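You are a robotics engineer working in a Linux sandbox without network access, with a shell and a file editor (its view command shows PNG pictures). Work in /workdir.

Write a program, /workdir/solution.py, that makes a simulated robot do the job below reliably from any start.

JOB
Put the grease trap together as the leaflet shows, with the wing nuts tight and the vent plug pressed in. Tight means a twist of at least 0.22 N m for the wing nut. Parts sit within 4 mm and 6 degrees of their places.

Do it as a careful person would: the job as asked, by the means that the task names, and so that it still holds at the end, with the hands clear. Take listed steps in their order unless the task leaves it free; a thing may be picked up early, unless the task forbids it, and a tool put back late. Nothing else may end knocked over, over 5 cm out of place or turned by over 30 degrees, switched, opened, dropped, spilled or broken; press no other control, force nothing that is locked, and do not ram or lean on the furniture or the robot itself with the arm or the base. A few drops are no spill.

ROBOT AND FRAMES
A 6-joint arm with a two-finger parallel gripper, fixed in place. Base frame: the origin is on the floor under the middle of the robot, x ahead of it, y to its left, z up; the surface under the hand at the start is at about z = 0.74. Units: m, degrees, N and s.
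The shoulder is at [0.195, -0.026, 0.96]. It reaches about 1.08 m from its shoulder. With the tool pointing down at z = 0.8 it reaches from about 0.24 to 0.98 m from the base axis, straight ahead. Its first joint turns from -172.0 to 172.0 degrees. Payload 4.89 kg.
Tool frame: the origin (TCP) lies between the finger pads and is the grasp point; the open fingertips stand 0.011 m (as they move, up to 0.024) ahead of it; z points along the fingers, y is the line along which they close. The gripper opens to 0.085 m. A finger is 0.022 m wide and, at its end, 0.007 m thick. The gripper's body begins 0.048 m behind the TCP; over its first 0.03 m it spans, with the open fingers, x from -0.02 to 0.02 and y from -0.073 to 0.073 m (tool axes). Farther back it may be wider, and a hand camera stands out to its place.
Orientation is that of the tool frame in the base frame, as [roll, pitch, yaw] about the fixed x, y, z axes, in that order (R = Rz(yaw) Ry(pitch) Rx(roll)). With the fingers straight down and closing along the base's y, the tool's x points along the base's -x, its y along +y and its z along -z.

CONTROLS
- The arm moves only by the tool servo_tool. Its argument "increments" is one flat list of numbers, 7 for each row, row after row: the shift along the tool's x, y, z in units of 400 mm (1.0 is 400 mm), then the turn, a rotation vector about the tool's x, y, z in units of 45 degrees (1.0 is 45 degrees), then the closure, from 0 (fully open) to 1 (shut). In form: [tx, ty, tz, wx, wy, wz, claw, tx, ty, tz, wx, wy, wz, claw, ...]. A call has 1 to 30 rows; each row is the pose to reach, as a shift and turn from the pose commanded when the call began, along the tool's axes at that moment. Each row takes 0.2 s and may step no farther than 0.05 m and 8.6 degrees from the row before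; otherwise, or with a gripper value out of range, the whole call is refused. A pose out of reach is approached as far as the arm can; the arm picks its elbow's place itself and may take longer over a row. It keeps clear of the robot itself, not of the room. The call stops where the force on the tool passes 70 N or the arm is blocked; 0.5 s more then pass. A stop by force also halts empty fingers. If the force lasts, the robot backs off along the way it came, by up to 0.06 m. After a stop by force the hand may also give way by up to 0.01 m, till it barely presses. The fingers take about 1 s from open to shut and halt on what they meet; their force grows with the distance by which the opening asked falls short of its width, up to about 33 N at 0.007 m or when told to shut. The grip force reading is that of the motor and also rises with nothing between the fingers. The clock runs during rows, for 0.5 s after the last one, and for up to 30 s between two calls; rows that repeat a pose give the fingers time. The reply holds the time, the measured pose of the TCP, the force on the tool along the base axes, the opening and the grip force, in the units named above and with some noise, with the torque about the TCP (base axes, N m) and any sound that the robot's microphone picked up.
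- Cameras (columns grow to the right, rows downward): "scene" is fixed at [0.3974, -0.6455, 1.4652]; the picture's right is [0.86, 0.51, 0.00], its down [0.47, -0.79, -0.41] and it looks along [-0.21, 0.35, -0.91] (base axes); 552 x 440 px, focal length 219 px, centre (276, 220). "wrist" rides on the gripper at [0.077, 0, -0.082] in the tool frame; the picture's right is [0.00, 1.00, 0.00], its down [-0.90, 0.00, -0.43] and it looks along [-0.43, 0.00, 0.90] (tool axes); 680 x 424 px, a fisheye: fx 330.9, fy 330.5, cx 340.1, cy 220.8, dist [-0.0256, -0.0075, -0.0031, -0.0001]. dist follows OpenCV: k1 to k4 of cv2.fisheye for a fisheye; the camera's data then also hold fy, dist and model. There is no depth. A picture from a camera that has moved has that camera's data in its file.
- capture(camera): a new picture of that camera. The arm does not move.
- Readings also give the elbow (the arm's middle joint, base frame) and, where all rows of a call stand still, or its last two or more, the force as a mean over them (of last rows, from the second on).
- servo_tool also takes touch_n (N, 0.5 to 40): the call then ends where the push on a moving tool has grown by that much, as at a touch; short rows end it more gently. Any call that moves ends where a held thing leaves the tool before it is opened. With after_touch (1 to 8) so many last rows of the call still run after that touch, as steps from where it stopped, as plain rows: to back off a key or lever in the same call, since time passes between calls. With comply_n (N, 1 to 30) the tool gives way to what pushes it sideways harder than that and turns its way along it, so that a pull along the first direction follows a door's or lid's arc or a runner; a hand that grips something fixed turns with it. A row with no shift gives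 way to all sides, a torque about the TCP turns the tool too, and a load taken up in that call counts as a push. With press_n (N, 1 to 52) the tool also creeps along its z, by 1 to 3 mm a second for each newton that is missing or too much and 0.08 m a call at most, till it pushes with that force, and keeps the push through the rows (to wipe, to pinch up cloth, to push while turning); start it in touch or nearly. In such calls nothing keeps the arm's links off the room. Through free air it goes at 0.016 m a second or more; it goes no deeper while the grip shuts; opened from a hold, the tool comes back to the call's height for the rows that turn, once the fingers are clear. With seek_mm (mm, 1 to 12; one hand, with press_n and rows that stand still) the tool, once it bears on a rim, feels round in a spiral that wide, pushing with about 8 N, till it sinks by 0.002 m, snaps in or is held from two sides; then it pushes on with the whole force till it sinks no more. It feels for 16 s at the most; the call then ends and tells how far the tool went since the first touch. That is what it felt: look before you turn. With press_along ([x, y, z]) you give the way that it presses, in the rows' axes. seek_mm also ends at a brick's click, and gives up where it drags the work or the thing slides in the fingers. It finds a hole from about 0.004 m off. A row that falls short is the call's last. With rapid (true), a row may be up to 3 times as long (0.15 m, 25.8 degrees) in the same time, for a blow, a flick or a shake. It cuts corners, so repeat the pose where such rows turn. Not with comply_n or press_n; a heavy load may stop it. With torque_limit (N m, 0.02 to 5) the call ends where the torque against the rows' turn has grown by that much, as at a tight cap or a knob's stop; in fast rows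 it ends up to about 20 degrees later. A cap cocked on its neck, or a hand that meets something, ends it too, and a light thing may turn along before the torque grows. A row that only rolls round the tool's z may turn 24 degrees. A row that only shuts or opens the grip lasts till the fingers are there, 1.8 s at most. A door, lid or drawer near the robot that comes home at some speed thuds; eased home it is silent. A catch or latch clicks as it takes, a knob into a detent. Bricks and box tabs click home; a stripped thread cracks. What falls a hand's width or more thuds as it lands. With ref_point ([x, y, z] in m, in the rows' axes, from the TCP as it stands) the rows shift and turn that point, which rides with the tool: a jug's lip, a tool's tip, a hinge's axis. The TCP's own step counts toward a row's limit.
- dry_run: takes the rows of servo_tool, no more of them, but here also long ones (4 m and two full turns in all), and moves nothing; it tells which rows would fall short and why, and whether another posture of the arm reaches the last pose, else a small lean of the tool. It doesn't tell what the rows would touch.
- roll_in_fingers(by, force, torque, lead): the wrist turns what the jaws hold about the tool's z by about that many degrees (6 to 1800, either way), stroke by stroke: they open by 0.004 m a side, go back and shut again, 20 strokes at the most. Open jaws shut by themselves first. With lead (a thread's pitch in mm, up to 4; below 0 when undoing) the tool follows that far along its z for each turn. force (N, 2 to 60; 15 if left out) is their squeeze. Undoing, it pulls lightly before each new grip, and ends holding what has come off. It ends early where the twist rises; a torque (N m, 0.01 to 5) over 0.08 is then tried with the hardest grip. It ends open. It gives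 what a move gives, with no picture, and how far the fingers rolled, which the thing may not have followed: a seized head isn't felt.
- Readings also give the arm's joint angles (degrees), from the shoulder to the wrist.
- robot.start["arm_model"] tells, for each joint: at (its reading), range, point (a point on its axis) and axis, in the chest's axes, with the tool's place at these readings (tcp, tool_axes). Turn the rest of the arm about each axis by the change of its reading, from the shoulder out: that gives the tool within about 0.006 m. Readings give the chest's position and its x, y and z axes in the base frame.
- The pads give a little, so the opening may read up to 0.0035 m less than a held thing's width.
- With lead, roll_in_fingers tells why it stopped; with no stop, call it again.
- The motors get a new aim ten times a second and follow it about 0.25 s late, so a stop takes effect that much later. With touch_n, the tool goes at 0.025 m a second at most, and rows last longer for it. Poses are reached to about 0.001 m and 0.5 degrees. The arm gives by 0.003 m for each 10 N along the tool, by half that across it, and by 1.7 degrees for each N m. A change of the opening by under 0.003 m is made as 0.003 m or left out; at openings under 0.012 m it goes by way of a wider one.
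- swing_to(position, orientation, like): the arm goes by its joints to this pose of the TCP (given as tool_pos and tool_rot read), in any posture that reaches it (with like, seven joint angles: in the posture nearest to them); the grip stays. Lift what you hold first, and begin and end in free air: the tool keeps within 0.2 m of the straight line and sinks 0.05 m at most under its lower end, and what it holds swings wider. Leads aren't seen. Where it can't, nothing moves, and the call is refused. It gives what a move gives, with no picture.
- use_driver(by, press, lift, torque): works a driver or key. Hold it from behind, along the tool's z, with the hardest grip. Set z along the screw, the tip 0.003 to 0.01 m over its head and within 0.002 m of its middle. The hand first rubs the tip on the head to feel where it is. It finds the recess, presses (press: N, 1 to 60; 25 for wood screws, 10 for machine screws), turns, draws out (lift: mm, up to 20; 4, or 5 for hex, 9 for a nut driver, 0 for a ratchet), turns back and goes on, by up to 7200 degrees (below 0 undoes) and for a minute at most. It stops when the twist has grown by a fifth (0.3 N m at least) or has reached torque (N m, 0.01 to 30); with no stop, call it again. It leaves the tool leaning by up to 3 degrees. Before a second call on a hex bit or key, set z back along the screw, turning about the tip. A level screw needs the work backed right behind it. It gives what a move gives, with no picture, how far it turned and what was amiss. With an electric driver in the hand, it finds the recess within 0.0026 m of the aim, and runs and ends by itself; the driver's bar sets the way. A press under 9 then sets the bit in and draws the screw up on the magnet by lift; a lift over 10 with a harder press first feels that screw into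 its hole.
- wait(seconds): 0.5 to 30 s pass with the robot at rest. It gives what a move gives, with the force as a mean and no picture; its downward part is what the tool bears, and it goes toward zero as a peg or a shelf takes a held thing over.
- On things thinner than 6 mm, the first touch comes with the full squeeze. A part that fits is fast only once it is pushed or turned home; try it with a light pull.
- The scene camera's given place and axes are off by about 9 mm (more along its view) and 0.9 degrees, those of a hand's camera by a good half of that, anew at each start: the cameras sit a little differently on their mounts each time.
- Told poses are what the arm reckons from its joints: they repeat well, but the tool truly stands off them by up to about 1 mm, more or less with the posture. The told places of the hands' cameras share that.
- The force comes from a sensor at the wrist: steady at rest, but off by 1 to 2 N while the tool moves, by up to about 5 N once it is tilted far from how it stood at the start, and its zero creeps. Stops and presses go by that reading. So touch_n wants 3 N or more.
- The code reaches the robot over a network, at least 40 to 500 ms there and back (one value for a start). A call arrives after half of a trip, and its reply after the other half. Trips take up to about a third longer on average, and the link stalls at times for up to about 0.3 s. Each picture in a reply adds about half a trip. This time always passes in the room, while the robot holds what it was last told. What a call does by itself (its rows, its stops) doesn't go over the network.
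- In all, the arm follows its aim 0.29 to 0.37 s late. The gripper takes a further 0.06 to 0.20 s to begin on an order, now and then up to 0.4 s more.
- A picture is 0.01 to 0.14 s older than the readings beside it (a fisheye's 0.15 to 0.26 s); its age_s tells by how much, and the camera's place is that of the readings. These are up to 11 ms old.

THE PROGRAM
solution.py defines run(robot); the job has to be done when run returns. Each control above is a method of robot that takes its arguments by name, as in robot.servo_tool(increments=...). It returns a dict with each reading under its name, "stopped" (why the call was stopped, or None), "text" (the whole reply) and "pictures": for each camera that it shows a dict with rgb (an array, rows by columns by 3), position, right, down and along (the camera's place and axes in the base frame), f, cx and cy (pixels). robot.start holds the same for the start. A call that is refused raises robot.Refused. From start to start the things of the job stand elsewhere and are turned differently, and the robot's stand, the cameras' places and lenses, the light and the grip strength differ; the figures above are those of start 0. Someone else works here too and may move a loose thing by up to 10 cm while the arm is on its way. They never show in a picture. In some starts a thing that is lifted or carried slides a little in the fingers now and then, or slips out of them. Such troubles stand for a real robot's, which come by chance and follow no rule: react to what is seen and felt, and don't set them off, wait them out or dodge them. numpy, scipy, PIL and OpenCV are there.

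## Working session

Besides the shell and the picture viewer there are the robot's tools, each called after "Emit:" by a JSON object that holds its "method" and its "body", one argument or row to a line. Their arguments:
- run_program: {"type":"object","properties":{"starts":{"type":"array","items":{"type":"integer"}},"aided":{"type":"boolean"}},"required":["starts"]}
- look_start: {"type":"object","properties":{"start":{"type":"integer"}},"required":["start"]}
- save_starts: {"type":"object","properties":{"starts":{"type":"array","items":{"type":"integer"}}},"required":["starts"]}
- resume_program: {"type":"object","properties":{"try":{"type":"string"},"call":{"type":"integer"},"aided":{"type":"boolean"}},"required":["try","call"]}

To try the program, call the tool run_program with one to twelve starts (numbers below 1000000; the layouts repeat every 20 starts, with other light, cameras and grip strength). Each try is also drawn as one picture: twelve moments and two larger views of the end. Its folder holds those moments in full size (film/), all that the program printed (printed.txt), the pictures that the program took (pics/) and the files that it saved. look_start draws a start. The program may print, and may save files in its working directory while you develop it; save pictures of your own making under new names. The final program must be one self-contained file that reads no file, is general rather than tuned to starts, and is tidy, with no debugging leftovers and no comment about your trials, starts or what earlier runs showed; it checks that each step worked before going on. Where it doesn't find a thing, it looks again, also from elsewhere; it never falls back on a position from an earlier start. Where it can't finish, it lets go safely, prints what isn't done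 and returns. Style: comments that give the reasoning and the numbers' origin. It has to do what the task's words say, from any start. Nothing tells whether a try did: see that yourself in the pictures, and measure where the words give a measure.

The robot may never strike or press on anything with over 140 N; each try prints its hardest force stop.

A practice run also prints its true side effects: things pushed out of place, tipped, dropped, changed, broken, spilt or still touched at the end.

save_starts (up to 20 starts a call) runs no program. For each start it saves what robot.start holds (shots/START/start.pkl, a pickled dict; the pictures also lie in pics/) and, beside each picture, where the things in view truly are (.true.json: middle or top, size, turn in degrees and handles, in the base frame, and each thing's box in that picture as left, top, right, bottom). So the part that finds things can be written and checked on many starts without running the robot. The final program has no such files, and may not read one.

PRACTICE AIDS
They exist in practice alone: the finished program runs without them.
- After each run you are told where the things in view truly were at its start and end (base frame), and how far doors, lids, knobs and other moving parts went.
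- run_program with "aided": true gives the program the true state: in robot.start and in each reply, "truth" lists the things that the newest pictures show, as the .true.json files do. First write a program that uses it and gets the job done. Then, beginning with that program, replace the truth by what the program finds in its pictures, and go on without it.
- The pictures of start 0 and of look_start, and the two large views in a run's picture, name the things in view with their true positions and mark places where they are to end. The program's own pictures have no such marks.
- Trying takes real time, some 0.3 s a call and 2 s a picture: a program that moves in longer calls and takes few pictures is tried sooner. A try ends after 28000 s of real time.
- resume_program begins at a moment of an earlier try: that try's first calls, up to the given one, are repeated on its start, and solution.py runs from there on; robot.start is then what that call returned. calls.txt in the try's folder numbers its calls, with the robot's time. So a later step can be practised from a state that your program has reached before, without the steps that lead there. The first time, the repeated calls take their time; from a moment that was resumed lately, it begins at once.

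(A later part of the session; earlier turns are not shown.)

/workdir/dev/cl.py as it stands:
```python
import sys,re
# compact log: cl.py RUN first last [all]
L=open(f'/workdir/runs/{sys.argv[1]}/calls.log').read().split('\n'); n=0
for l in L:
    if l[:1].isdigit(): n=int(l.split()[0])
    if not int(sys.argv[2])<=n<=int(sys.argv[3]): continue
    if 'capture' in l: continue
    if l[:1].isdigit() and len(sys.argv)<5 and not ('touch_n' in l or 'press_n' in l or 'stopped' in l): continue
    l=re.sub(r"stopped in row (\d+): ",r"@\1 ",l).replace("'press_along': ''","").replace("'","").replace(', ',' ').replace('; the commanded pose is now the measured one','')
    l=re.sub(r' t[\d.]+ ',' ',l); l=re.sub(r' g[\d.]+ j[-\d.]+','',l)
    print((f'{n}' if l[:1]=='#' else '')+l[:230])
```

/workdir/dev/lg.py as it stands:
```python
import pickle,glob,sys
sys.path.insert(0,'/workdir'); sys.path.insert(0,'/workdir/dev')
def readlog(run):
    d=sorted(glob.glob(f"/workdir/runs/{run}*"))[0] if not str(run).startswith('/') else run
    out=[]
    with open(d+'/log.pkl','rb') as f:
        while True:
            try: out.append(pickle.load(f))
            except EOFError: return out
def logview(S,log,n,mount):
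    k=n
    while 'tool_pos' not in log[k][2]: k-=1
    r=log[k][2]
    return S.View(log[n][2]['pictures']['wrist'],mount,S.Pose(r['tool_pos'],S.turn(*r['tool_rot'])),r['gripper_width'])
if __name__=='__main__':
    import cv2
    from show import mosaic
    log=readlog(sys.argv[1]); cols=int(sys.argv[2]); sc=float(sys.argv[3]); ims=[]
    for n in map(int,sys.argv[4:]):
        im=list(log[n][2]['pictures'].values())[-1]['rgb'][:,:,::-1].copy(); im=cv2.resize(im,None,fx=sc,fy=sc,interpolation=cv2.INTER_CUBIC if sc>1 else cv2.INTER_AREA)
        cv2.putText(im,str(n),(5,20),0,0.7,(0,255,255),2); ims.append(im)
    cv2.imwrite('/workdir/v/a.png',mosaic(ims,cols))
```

```bash
cd /workdir/dev; python cl.py 017_start64 24 78 a | cut -c1-190
```

```text
24 r17  p[0.5822 -0.2739 1.0028] [180.0 -0.3 85.1] F[-0.08 -0.07 -0.33] M-0.01 w0.0028 
25# slide [-0.0 0.0 0.4 | 0.00 0.01 0.00]
25#    truth-est [1. 1. 0.] yaw -0 tilt 0 est tilt 0
25# follow False [0.1 0.3 0.0 | 0.00 0.00 -0.00] 0.97 190 ([0.1 0.3 0.0 | 0.00 0.00 180.00] (0.97) 190)
26 r5  p[0.5822 -0.2739 1.0028] [180.0 -0.3 85.1] F[0.03 -0.36 -0.37] M-0.01 w0.0028 
27 r1 {touch_n: 5} p[0.5821 -0.2738 0.9947] [180.0 -0.3 85.1] F[0.2 -0.2 0.2] M-0.01 w0.0028 
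28 r6  p[0.5822 -0.2738 0.9794] [180.0 -0.3 85.1] F[0.04 0.11 -0.1] M0.0 w0.0168 
29 r2  p[0.582 -0.2741 0.9786] [180.0 -0.3 85.1] F[-0.21 0.23 -0.02] M0.01 w0.0 
29# DROP yellow baffle (seat (0.1322601915385772)) [-3.0 -0.0 123.0 | -0.00 0.00 -90.00]
30 r3  p[0.5829 -0.2737 0.9629] [179.6 0.1 85.1] F[0.2 2.19 17.06] M-0.01 w0.0 
31 r3  p[0.5829 -0.2736 0.9628] [179.6 0.1 85.1] F[0.13 2.81 20.79] M0.0 w0.0 
32 r3  p[0.584 -0.2738 0.9626] [179.3 0.4 85.2] F[0.59 4.35 30.49] M0.01 w0.0 
33 r3  p[0.5822 -0.2737 0.9625] [179.8 0.4 85.2] F[0.72 5.64 41.38] M0.01 w0.0 
34 r30 {touch_n: 5} p[0.5836 -0.2737 0.9634] [179.6 0.6 85.2] F[0.0 1.5 6.2] M0.01 w0.0 @3 TOUCH
34# down 0 [0.1 1.4 116.1 | 0.40 -0.80 0.13]
35 r3  p[0.5847 -0.2738 0.963] [179.2 0.8 85.3] F[1.02 6.27 21.27] M0.01 w0.0 
36 r3  p[0.5857 -0.2738 0.9623] [178.2 1.3 85.4] F[2.42 13.07 36.95] M0.04 w0.0 
37 r3  p[0.5836 -0.274 0.9618] [178.9 0.8 85.2] F[2.68 16.84 48.26] M0.05 w0.0 
38 r3  p[0.5833 -0.2742 0.9616] [179.5 0.4 85.5] F[2.5 20.77 59.4] M0.04 w0.0 
39 r30 {touch_n: 5} p[0.5851 -0.2748 0.9633] [179.3 0.4 85.5] F[0.3 2.8 7.2] M0.0 w0.0 stops so far: 1 the hardest at 72 N | @3 the force on the tool passed its limit at 72 N (the readings a
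39# down 2 [1.0 3.0 116.0 | 0.70 -0.60 0.43]
40 r3  p[0.5865 -0.2747 0.9627] [178.8 0.7 85.6] F[1.27 6.14 23.2] M0.02 w0.0 stops so far: 1 the hardest at 72 N
41 r3  p[0.5814 -0.2742 0.962] [179.8 0.8 84.9] F[0.13 0.78 37.92] M0.0 w0.002 stops so far: 1 the hardest at 72 N
42 r3  p[0.5827 -0.2744 0.9616] [179.8 0.7 85.0] F[-0.49 -3.72 48.04] M0.03 w0.0015 stops so far: 1 the hardest at 72 N
43 r3  p[0.5804 -0.2699 0.9392] [-179.1 -1.2 85.4] F[-1.87 -9.34 35.19] M0.02 w0.0321 stops so far: 1 the hardest at 72 N
44 r30 {touch_n: 5} p[0.5801 -0.2679 0.917] [-179.1 -1.7 85.3] F[0.0 0.4 0.0] M-0.01 w0.0384 stops so far: 1 the hardest at 72 N | @9 TOUCH
44# down -2 [-5.5 -2.7 69.7 | -0.90 1.50 0.23]
44# TROUBLE the yellow baffle didnt go into its place
45 r2  p[0.5803 -0.2676 0.9175] [-179.2 -1.7 85.3] F[-0.06 -0.02 0.01] M-0.02 w0.0379 stops so far: 1 the hardest at 72 N
46 r3  p[0.5803 -0.2676 0.9299] [-179.1 -1.7 85.3] F[0.2 -0.2 -0.9] M-0.02 w0.0377 stops so far: 1 the hardest at 72 N
47 r5  p[0.582 -0.2718 0.9299] [-179.6 -0.6 84.7] F[-0.51 0.21 -0.57] M0.0 w0.0377 stops so far: 1 the hardest at 72 N
48 r30 {touch_n: 5} p[0.5823 -0.2712 0.9226] [-179.6 -0.7 84.7] F[-0.3 0.2 0.0] M-0.02 w0.0372 stops so far: 1 the hardest at 72 N | @7 TOUCH
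49 r8 {press_n: 8 } p[0.582 -0.2701 0.9186] [-179.6 -0.5 84.7] F[0.59 3.69 5.34] M-0.05 w0.0368 stops so far: 1 the hardest at 72 N
49# feel yellow baffle 49.9
49# TROUBLE the yellow baffle isnt seated
50 r2  p[0.5819 -0.2701 0.9187] [-179.6 -0.6 84.7] F[0.3 -0.03 0.34] M-0.01 w0.0524 stops so far: 1 the hardest at 72 N
51 r3  p[0.5818 -0.2719 0.9271] [-179.6 -0.6 84.7] F[-0.3 0.1 -0.8] M-0.01 w0.0524 stops so far: 1 the hardest at 72 N
51# plan yellow baffle cost 4.9 tilt 0 j6 54
52 r5  p[0.5825 -0.274 0.9311] [-179.6 -0.6 85.2] F[-0.03 0.51 -0.56] M-0.03 w0.0204 stops so far: 1 the hardest at 72 N
53 r3  p[0.5825 -0.274 0.9311] [-179.6 -0.6 85.2] F[-0.01 0.54 -0.57] M-0.03 w0.0204 stops so far: 1 the hardest at 72 N
54 r13 {touch_n: 5} p[0.5822 -0.2732 0.8971] [-179.6 -0.6 85.2] F[-0.2 -0.1 0.4] M0.0 w0.0204 stops so far: 1 the hardest at 72 N
55 r2  p[0.5822 -0.2732 0.8972] [-179.6 -0.6 85.3] F[-0.33 -0.02 0.51] M0.01 w0.0028 stops so far: 1 the hardest at 72 N
56# gripped [0.9 0.0 -8.0 | 0.00 -6.19 0.00] 0.0
56#    truth-est [ 4.  1. 22.] yaw -0 tilt 45 est tilt 0
57 r7  p[0.582 -0.2729 0.9169] [-179.6 -0.6 85.2] F[0.14 -0.06 -0.88] M-0.01 w0.0028 stops so far: 1 the hardest at 72 N
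58 r9  p[0.5815 -0.2745 1.0021] [-179.8 -1.0 85.2] F[0.21 0.24 -0.92] M-0.02 w0.0028 stops so far: 1 the hardest at 72 N
59# slide [-0.3 0.0 -3.1 | 0.00 -0.42 0.00]
59#    truth-est [ 4.  1. 26.] yaw -0 tilt 44 est tilt 0
59# follow False [-0.1 -0.5 0.0 | 0.00 0.00 0.12] 0.98 191 ([-0.1 -0.5 0.0 | 0.00 0.00 -179.88] (0.98) 191)
60 r6  p[0.5817 -0.2754 1.0051] [-179.8 -1.0 85.2] F[-0.12 0.17 -0.72] M-0.02 w0.0028 stops so far: 1 the hardest at 72 N
61 r4 {touch_n: 5} p[0.5818 -0.2755 0.9575] [-179.8 -1.0 85.2] F[0.2 0.1 0.0] M0.01 w0.0028 stops so far: 1 the hardest at 72 N
62 r3  p[0.5818 -0.2755 0.9575] [-179.8 -1.0 85.2] F[0.08 0.18 -0.05] M0.0 w0.0028 stops so far: 1 the hardest at 72 N
63 r3  p[0.5818 -0.2755 0.9575] [-179.8 -1.0 85.2] F[0.08 0.17 -0.04] M0.0 w0.0028 stops so far: 1 the hardest at 72 N
64 r3  p[0.5829 -0.2745 0.9574] [-179.8 -1.0 85.2] F[-0.16 -0.02 -0.05] M-0.01 w0.0028 stops so far: 1 the hardest at 72 N
65 r3  p[0.5827 -0.2755 0.9583] [-179.8 -1.0 85.2] F[-0.25 -0.05 -0.16] M0.0 w0.0028 stops so far: 1 the hardest at 72 N
66 r30 {touch_n: 5} p[0.5823 -0.2753 0.8991] [-179.8 -1.0 85.3] F[0.3 0.5 0.0] M-0.01 w0.0028 stops so far: 1 the hardest at 72 N | @23 TOUCH
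66# down 0 [0.2 0.2 48.6 | -0.20 0.04 0.11]
67 r8 {press_n: 8  seek_mm: 5} p[0.5836 -0.2742 0.8975] [179.8 -0.7 88.0] F[-0.33 1.72 7.23] M-0.01 w0.0028 the tool went since the first touch: [0.0009 0.0005 -0.0004] | stops so far: 1 the
67# sought [-0.9 1.4 47.0 | 0.20 -0.26 2.81]
67# TROUBLE the yellow baffle didnt go into its place
68 r5  p[0.5834 -0.2738 0.9296] [179.9 -0.7 88.0] F[0.1 -0.2 -0.7] M-0.02 w0.0028 stops so far: 1 the hardest at 72 N
69 r8  p[0.5826 -0.2747 1.0059] [-179.9 -1.0 85.2] F[0.04 -0.03 -0.62] M0.01 w0.0028 stops so far: 1 the hardest at 72 N
70# slide [0.2 0.0 2.0 | 0.00 0.09 0.00]
70#    truth-est [ 5.  1. 23.] yaw -0 tilt 46 est tilt 0
70# follow False [-0.1 0.4 0.0 | 0.00 0.00 -0.06] 0.98 190 ([-0.1 0.4 0.0 | 0.00 0.00 179.94] (0.98) 190)
71 r5  p[0.5815 -0.2746 1.0037] [-179.9 -1.0 85.2] F[0.07 0.28 -0.1] M0.02 w0.0028 stops so far: 1 the hardest at 72 N
72 r4 {touch_n: 5} p[0.5818 -0.2744 0.9563] [-179.9 -1.0 85.2] F[-0.1 0.3 0.3] M-0.01 w0.0028 stops so far: 1 the hardest at 72 N
73 r3  p[0.5818 -0.2744 0.9562] [-179.9 -1.0 85.2] F[0.05 0.37 0.3] M-0.01 w0.0028 stops so far: 1 the hardest at 72 N
74 r3  p[0.5818 -0.2744 0.9562] [-179.9 -1.0 85.2] F[0.06 0.4 0.3] M-0.01 w0.0028 stops so far: 1 the hardest at 72 N
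75 r30 {touch_n: 5} p[0.5821 -0.2744 0.9037] [-179.9 -1.0 85.2] F[-0.1 1.1 0.4] M0.01 w0.0028 stops so far: 1 the hardest at 72 N | @20 TOUCH
75# down 0 [-0.0 0.1 55.2 | -0.10 0.13 0.07]
76 r8 {press_n: 8  seek_mm: 5} p[0.5817 -0.2735 0.9031] [179.9 -0.1 87.0] F[-0.11 1.97 7.39] M-0.01 w0.0028 the tool went since the first touch: [-0.0008 0.0004 -0.0001] | stops so far: 1 th
76# sought [-0.8 -0.4 54.6 | 0.10 -0.77 1.86]
76# TROUBLE the yellow baffle didnt go into its place
77 r4  p[0.5813 -0.2732 0.9296] [-180.0 -0.1 87.0] F[-0.3 0.3 -0.4] M-0.01 w0.0028 stops so far: 1 the hardest at 72 N
78 r8  p[0.5822 -0.274 1.0033] [-180.0 -0.8 85.1] F[0.17 0.31 -0.58] M-0.01 w0.0028 stops so far: 1 the hardest at 72 N
```

```bash
cd /workdir/dev; python cl.py 017_start65 64 125 | cut -c1-190
```

```text
65# matches blue baffle [([808.5 -357.8 839.1 | -0.05 0.00 87.73] (0.9) 138)]
65# plan blue baffle cost 5.6 tilt 0 j6 57
67# near [808.5 -357.8 839.1 | -0.05 0.00 87.73] [808.7 -357.8 838.6 | -0.17 -0.00 -92.25] 0 0 0.96 138
67#    truth-est [-1.  0. -0.] yaw 0 tilt 0 est tilt 0
69 r14 {touch_n: 5} p[0.8091 -0.3578 0.8415] [-179.9 -0.1 87.6] F[0.2 -0.2 0.3] M0.04 w0.0196 
71# gripped [-0.0 0.0 0.2 | 0.00 -0.13 0.00] 0.0
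71#    truth-est [-1. -0. -0.] yaw 0 tilt 0 est tilt 0
74# slide [0.0 0.0 -0.0 | 0.00 1.25 0.00]
74#    truth-est [  0.  -0. -18.] yaw -0 tilt 0 est tilt 1
74# follow False [0.3 -0.2 0.0 | 0.00 0.00 -0.02] 0.99 190 ([0.3 -0.2 0.0 | 0.00 0.00 -0.02] (0.99) 190)
76 r3 {touch_n: 5} p[0.7196 -0.1262 0.9683] [-179.8 1.3 83.2] F[-0.1 0.1 0.1] M0.02 w0.0028 @3 TOUCH
82# DROP blue baffle (seat (0.10784537480516615)) [-74.8 1.5 97.0 | -0.16 -0.26 90.01]
82# down 0 [3.9 -0.6 98.3 | -0.20 -0.34 -0.04]
87 r30 {touch_n: 5} p[0.7188 -0.1286 0.9474] [179.9 1.4 83.3] F[-0.4 -1.5 0.7] M0.04 w0.0028 @6 TOUCH
87# down 2 [2.4 -0.2 100.3 | 0.10 -0.24 -0.04]
91 r30 {touch_n: 5} p[0.7201 -0.125 0.9517] [179.9 1.4 83.3] F[-0.5 -1.9 0.5] M0.02 w0.0028 @5 TOUCH
91# down -2 [-1.4 0.7 104.6 | 0.10 -0.24 -0.04]
95 r30 {touch_n: 5} p[0.7185 -0.131 0.9449] [179.8 1.3 83.3] F[0.0 -0.3 0.9] M0.03 w0.0028 @6 TOUCH
95# down 4 [4.8 -0.2 97.8 | 0.20 -0.14 -0.03]
98 r30 {touch_n: 5} p[0.7202 -0.123 0.954] [179.9 1.5 83.3] F[-0.6 -2.2 0.3] M0.02 w0.0028 @3 TOUCH
98# down -4 [-3.4 0.5 106.9 | 0.10 -0.34 -0.04]
98# TROUBLE the blue baffle didnt go into its place
101# slide [0.0 0.0 -0.0 | 0.00 14.94 0.00]
101#    truth-est [ 14.  -1. -24.] yaw -0 tilt 40 est tilt 15
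101# follow False [-0.1 0.3 0.0 | 0.00 0.00 0.04] 0.98 182 ([-0.1 0.3 0.0 | 0.00 0.00 0.04] (0.98) 182)
103 r4 {touch_n: 5} p[0.7196 -0.1259 0.9548] [180.0 16.1 83.2] F[-0.4 0.8 -0.9] M0.09 w0.0028 
106 r30 {touch_n: 5} p[0.7196 -0.1251 0.9513] [-180.0 15.9 83.2] F[0.5 2.5 -0.1] M0.06 w0.0028 @4 TOUCH
106# down 0 [-0.7 0.0 103.9 | -0.00 0.20 -0.18]
109 r30 {touch_n: 5} p[0.719 -0.1267 0.9536] [-180.0 15.7 83.2] F[1.0 3.1 -0.3] M0.06 w0.0028 @4 TOUCH
109# down 2 [0.9 -0.4 106.2 | -0.00 0.40 -0.18]
112 r30 {touch_n: 5} p[0.7199 -0.1234 0.9489] [-180.0 15.9 83.2] F[0.5 1.8 -0.4] M0.08 w0.0028 @5 TOUCH
112# down -2 [-2.5 0.1 101.5 | -0.00 0.20 -0.18]
117 r30 {touch_n: 5} p[0.7193 -0.13 0.9556] [180.0 15.7 83.3] F[0.5 4.3 0.0] M0.07 w0.0028 @3 TOUCH
117# down 4 [4.2 0.3 108.2 | 0.00 0.40 -0.08]
122 r30 {touch_n: 5} p[0.7196 -0.122 0.946] [-179.9 16.5 83.3] F[-0.1 -0.2 0.0] M0.06 w0.0028 @6 TOUCH
122# down -4 [-3.8 -0.3 98.6 | -0.10 -0.40 -0.10]
122# TROUBLE the blue baffle didnt go into its place
125# slide [0.0 0.0 -0.0 | 0.00 1.39 0.00]
125#    truth-est [ 13.  -1. -24.] yaw -0 tilt 53 est tilt 1
125# follow False [0.0 -0.0 0.0 | 0.00 0.00 0.02] 0.98 187 ([0.0 -0.0 0.0 | 0.00 0.00 0.02] (0.98) 187)
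```

```bash
cd /workdir/dev; python lg.py 017_start65 2 1 71 74 101 125; python cl.py 017_start65 70 82 a | cut -c1-170; for r in /workdir/runs/01[0-7]*; do grep -h -B0 -A1 "^# slide" $r/calls.log | grep -v "^--" | awk -v r=$(basename $r) '/slide/{s=$0; gsub(/[\[\]|]/," ",s); split(s,a," "); sl=a[5]; sw=a[7]; if (sl>2||sl<-2||sw>1||sw<-1) print r, $0}' ; done | grep -v 017_start6[45]
```

```text
70 r2  p[0.8091 -0.3578 0.8416] [-179.9 -0.1 87.6] F[-0.04 -0.11 0.49] M0.05 w0.0028 
71# gripped [-0.0 0.0 0.2 | 0.00 -0.13 0.00] 0.0
71#    truth-est [-1. -0. -0.] yaw 0 tilt 0 est tilt 0
72 r7  p[0.8093 -0.3583 0.8612] [-179.9 -0.1 87.6] F[-0.07 0.01 -1.11] M0.01 w0.0028 
73 r17  p[0.719 -0.1265 1.0022] [180.0 -0.3 83.2] F[-0.37 0.3 -0.23] M0.01 w0.0028 
74# slide [0.0 0.0 -0.0 | 0.00 1.25 0.00]
74#    truth-est [  0.  -0. -18.] yaw -0 tilt 0 est tilt 1
74# follow False [0.3 -0.2 0.0 | 0.00 0.00 -0.02] 0.99 190 ([0.3 -0.2 0.0 | 0.00 0.00 -0.02] (0.99) 190)
75 r6  p[0.7199 -0.1261 1.0032] [-179.8 1.3 83.2] F[0.02 0.16 -0.17] M0.02 w0.0028 
76 r3 {touch_n: 5} p[0.7196 -0.1262 0.9683] [-179.8 1.3 83.2] F[-0.1 0.1 0.1] M0.02 w0.0028 @3 TOUCH
77 r3  p[0.7209 -0.124 0.9609] [179.9 1.3 83.3] F[0.74 5.67 12.15] M0.04 w0.0028 
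78 r3  p[0.7199 -0.1225 0.9575] [179.8 0.9 83.3] F[1.29 12.02 18.35] M0.04 w0.0028 
79 r3  p[0.7192 -0.1252 0.9563] [179.7 0.7 83.3] F[1.77 14.34 20.44] M0.03 w0.0028 
80 r3  p[0.719 -0.1257 0.9557] [179.8 0.7 83.3] F[1.82 13.95 20.28] M0.02 w0.0028 
81 r6  p[0.7177 -0.1313 0.9442] [-179.7 1.5 83.3] F[-0.02 0.4 -0.19] M0.03 w0.0168 
82 r2  p[0.7182 -0.1301 0.9454] [-179.8 1.5 83.3] F[-0.1 -0.3 -0.1] M0.03 w0.0028 
82# DROP blue baffle (seat (0.10784537480516615)) [-74.8 1.5 97.0 | -0.16 -0.26 90.01]
82# down 0 [3.9 -0.6 98.3 | -0.20 -0.34 -0.04]
011_start0 # slide [0.0 -0.0 -2.5 | -0.00 -0.07 -0.00] 0.85 13
011_start10 # slide [0.0 -0.0 4.5 | -0.00 0.40 0.00] 0.72 18
011_start10 # slide [-0.0 0.0 2.3 | -0.00 1.00 0.00] 0.61 18
011_start11 # slide [-0.2 0.1 -0.2 | 0.00 8.00 0.00] 0.74 35
011_start11 # slide [-0.0 0.0 0.4 | -0.00 -8.00 0.00] 0.66 35
011_start11 # slide [0.0 -0.1 4.0 | -0.00 0.00 0.00] 0.02 42
011_start12 # slide [-0.7 0.1 -9.1 | -0.00 8.00 -0.00] 0.17 52
011_start13 # slide [-0.0 0.0 1.1 | 0.00 1.71 0.00] 0.71 17
011_start13 # slide [-0.0 -0.0 1.1 | 0.00 3.79 0.00] 0.71 17
011_start13 # slide [-0.0 0.0 -8.2 | 0.00 2.48 -0.00] 0.76 17
011_start2 # slide [0.2 0.1 1.0 | 0.00 8.00 0.00] 0.78 36
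011_start4 # slide [-0.0 0.5 1.2 | 0.00 1.05 0.00] 0.76 213
011_start5 # slide [-0.0 0.1 0.4 | 0.00 8.00 0.00] 0.57 37
011_start8 # slide [-0.6 0.4 -6.4 | -0.00 -0.14 0.00] 0.94 51
011_start9 # slide [0.0 -0.0 -7.0 | 0.00 -0.20 -0.00] 0.77 13
011_start9 # slide [0.1 0.1 -7.3 | -0.00 0.27 -0.00] 0.77 220
012_start33 # slide [-0.0 0.0 2.7 | -0.00 0.19 -0.00] 0.65 20
012_start36 # slide [0.1 -0.0 -22.3 | 0.00 -1.65 -0.00] 0.85 13
012_start36 # slide [0.5 0.0 4.6 | -0.00 7.92 -0.00] 0.46 13
012_start36 # slide [-0.6 -0.0 -3.6 | -0.00 6.56 -0.00] 0.38 13
012_start36 # slide [0.2 0.0 2.3 | -0.00 7.41 -0.00] 0.31 13
012_start38 # slide [-0.0 -0.0 -3.0 | 0.00 0.17 0.00] 0.85 13
012_start38 # slide [0.3 0.0 -18.6 | 0.00 7.72 0.00] 0.85 13
012_start38 # slide [-0.3 -0.0 -18.2 | 0.00 9.26 0.00] 0.38 13
012_start38 # slide [-0.5 -0.0 -19.1 | 0.00 8.91 0.00] 0.92 13
012_start39 # slide [0.5 0.0 -7.1 | -0.00 0.05 0.00] 0.98 53
013_start20 # slide [0.1 0.0 -19.4 | 0.00 1.01 0.00]
013_start20 # slide [-0.0 0.1 -4.2 | 0.00 0.00 -0.00]
014_start4 # slide [0.1 0.1 -6.2 | -0.00 0.21 0.00]
015_start14 # slide [0.0 -0.0 -3.5 | -0.00 0.28 0.00]
015_start16 # slide [-0.1 0.0 -6.7 | 0.00 -0.24 0.00]
016_start44 # slide [0.0 0.0 1.1 | 0.00 1.04 0.00]
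016_start44 # slide [-0.0 -0.1 0.3 | -0.00 1.99 -0.00]
016_start46 # slide [0.0 0.4 -5.1 | -0.00 0.30 0.00]
017_start66 # slide [-0.0 0.0 -5.1 | 0.00 -0.15 0.00]
017_start66 # slide [0.0 -0.0 -4.7 | -0.00 0.27 -0.00]
017_start68 # slide [0.0 0.0 -5.6 | 0.00 -0.32 0.00]
```

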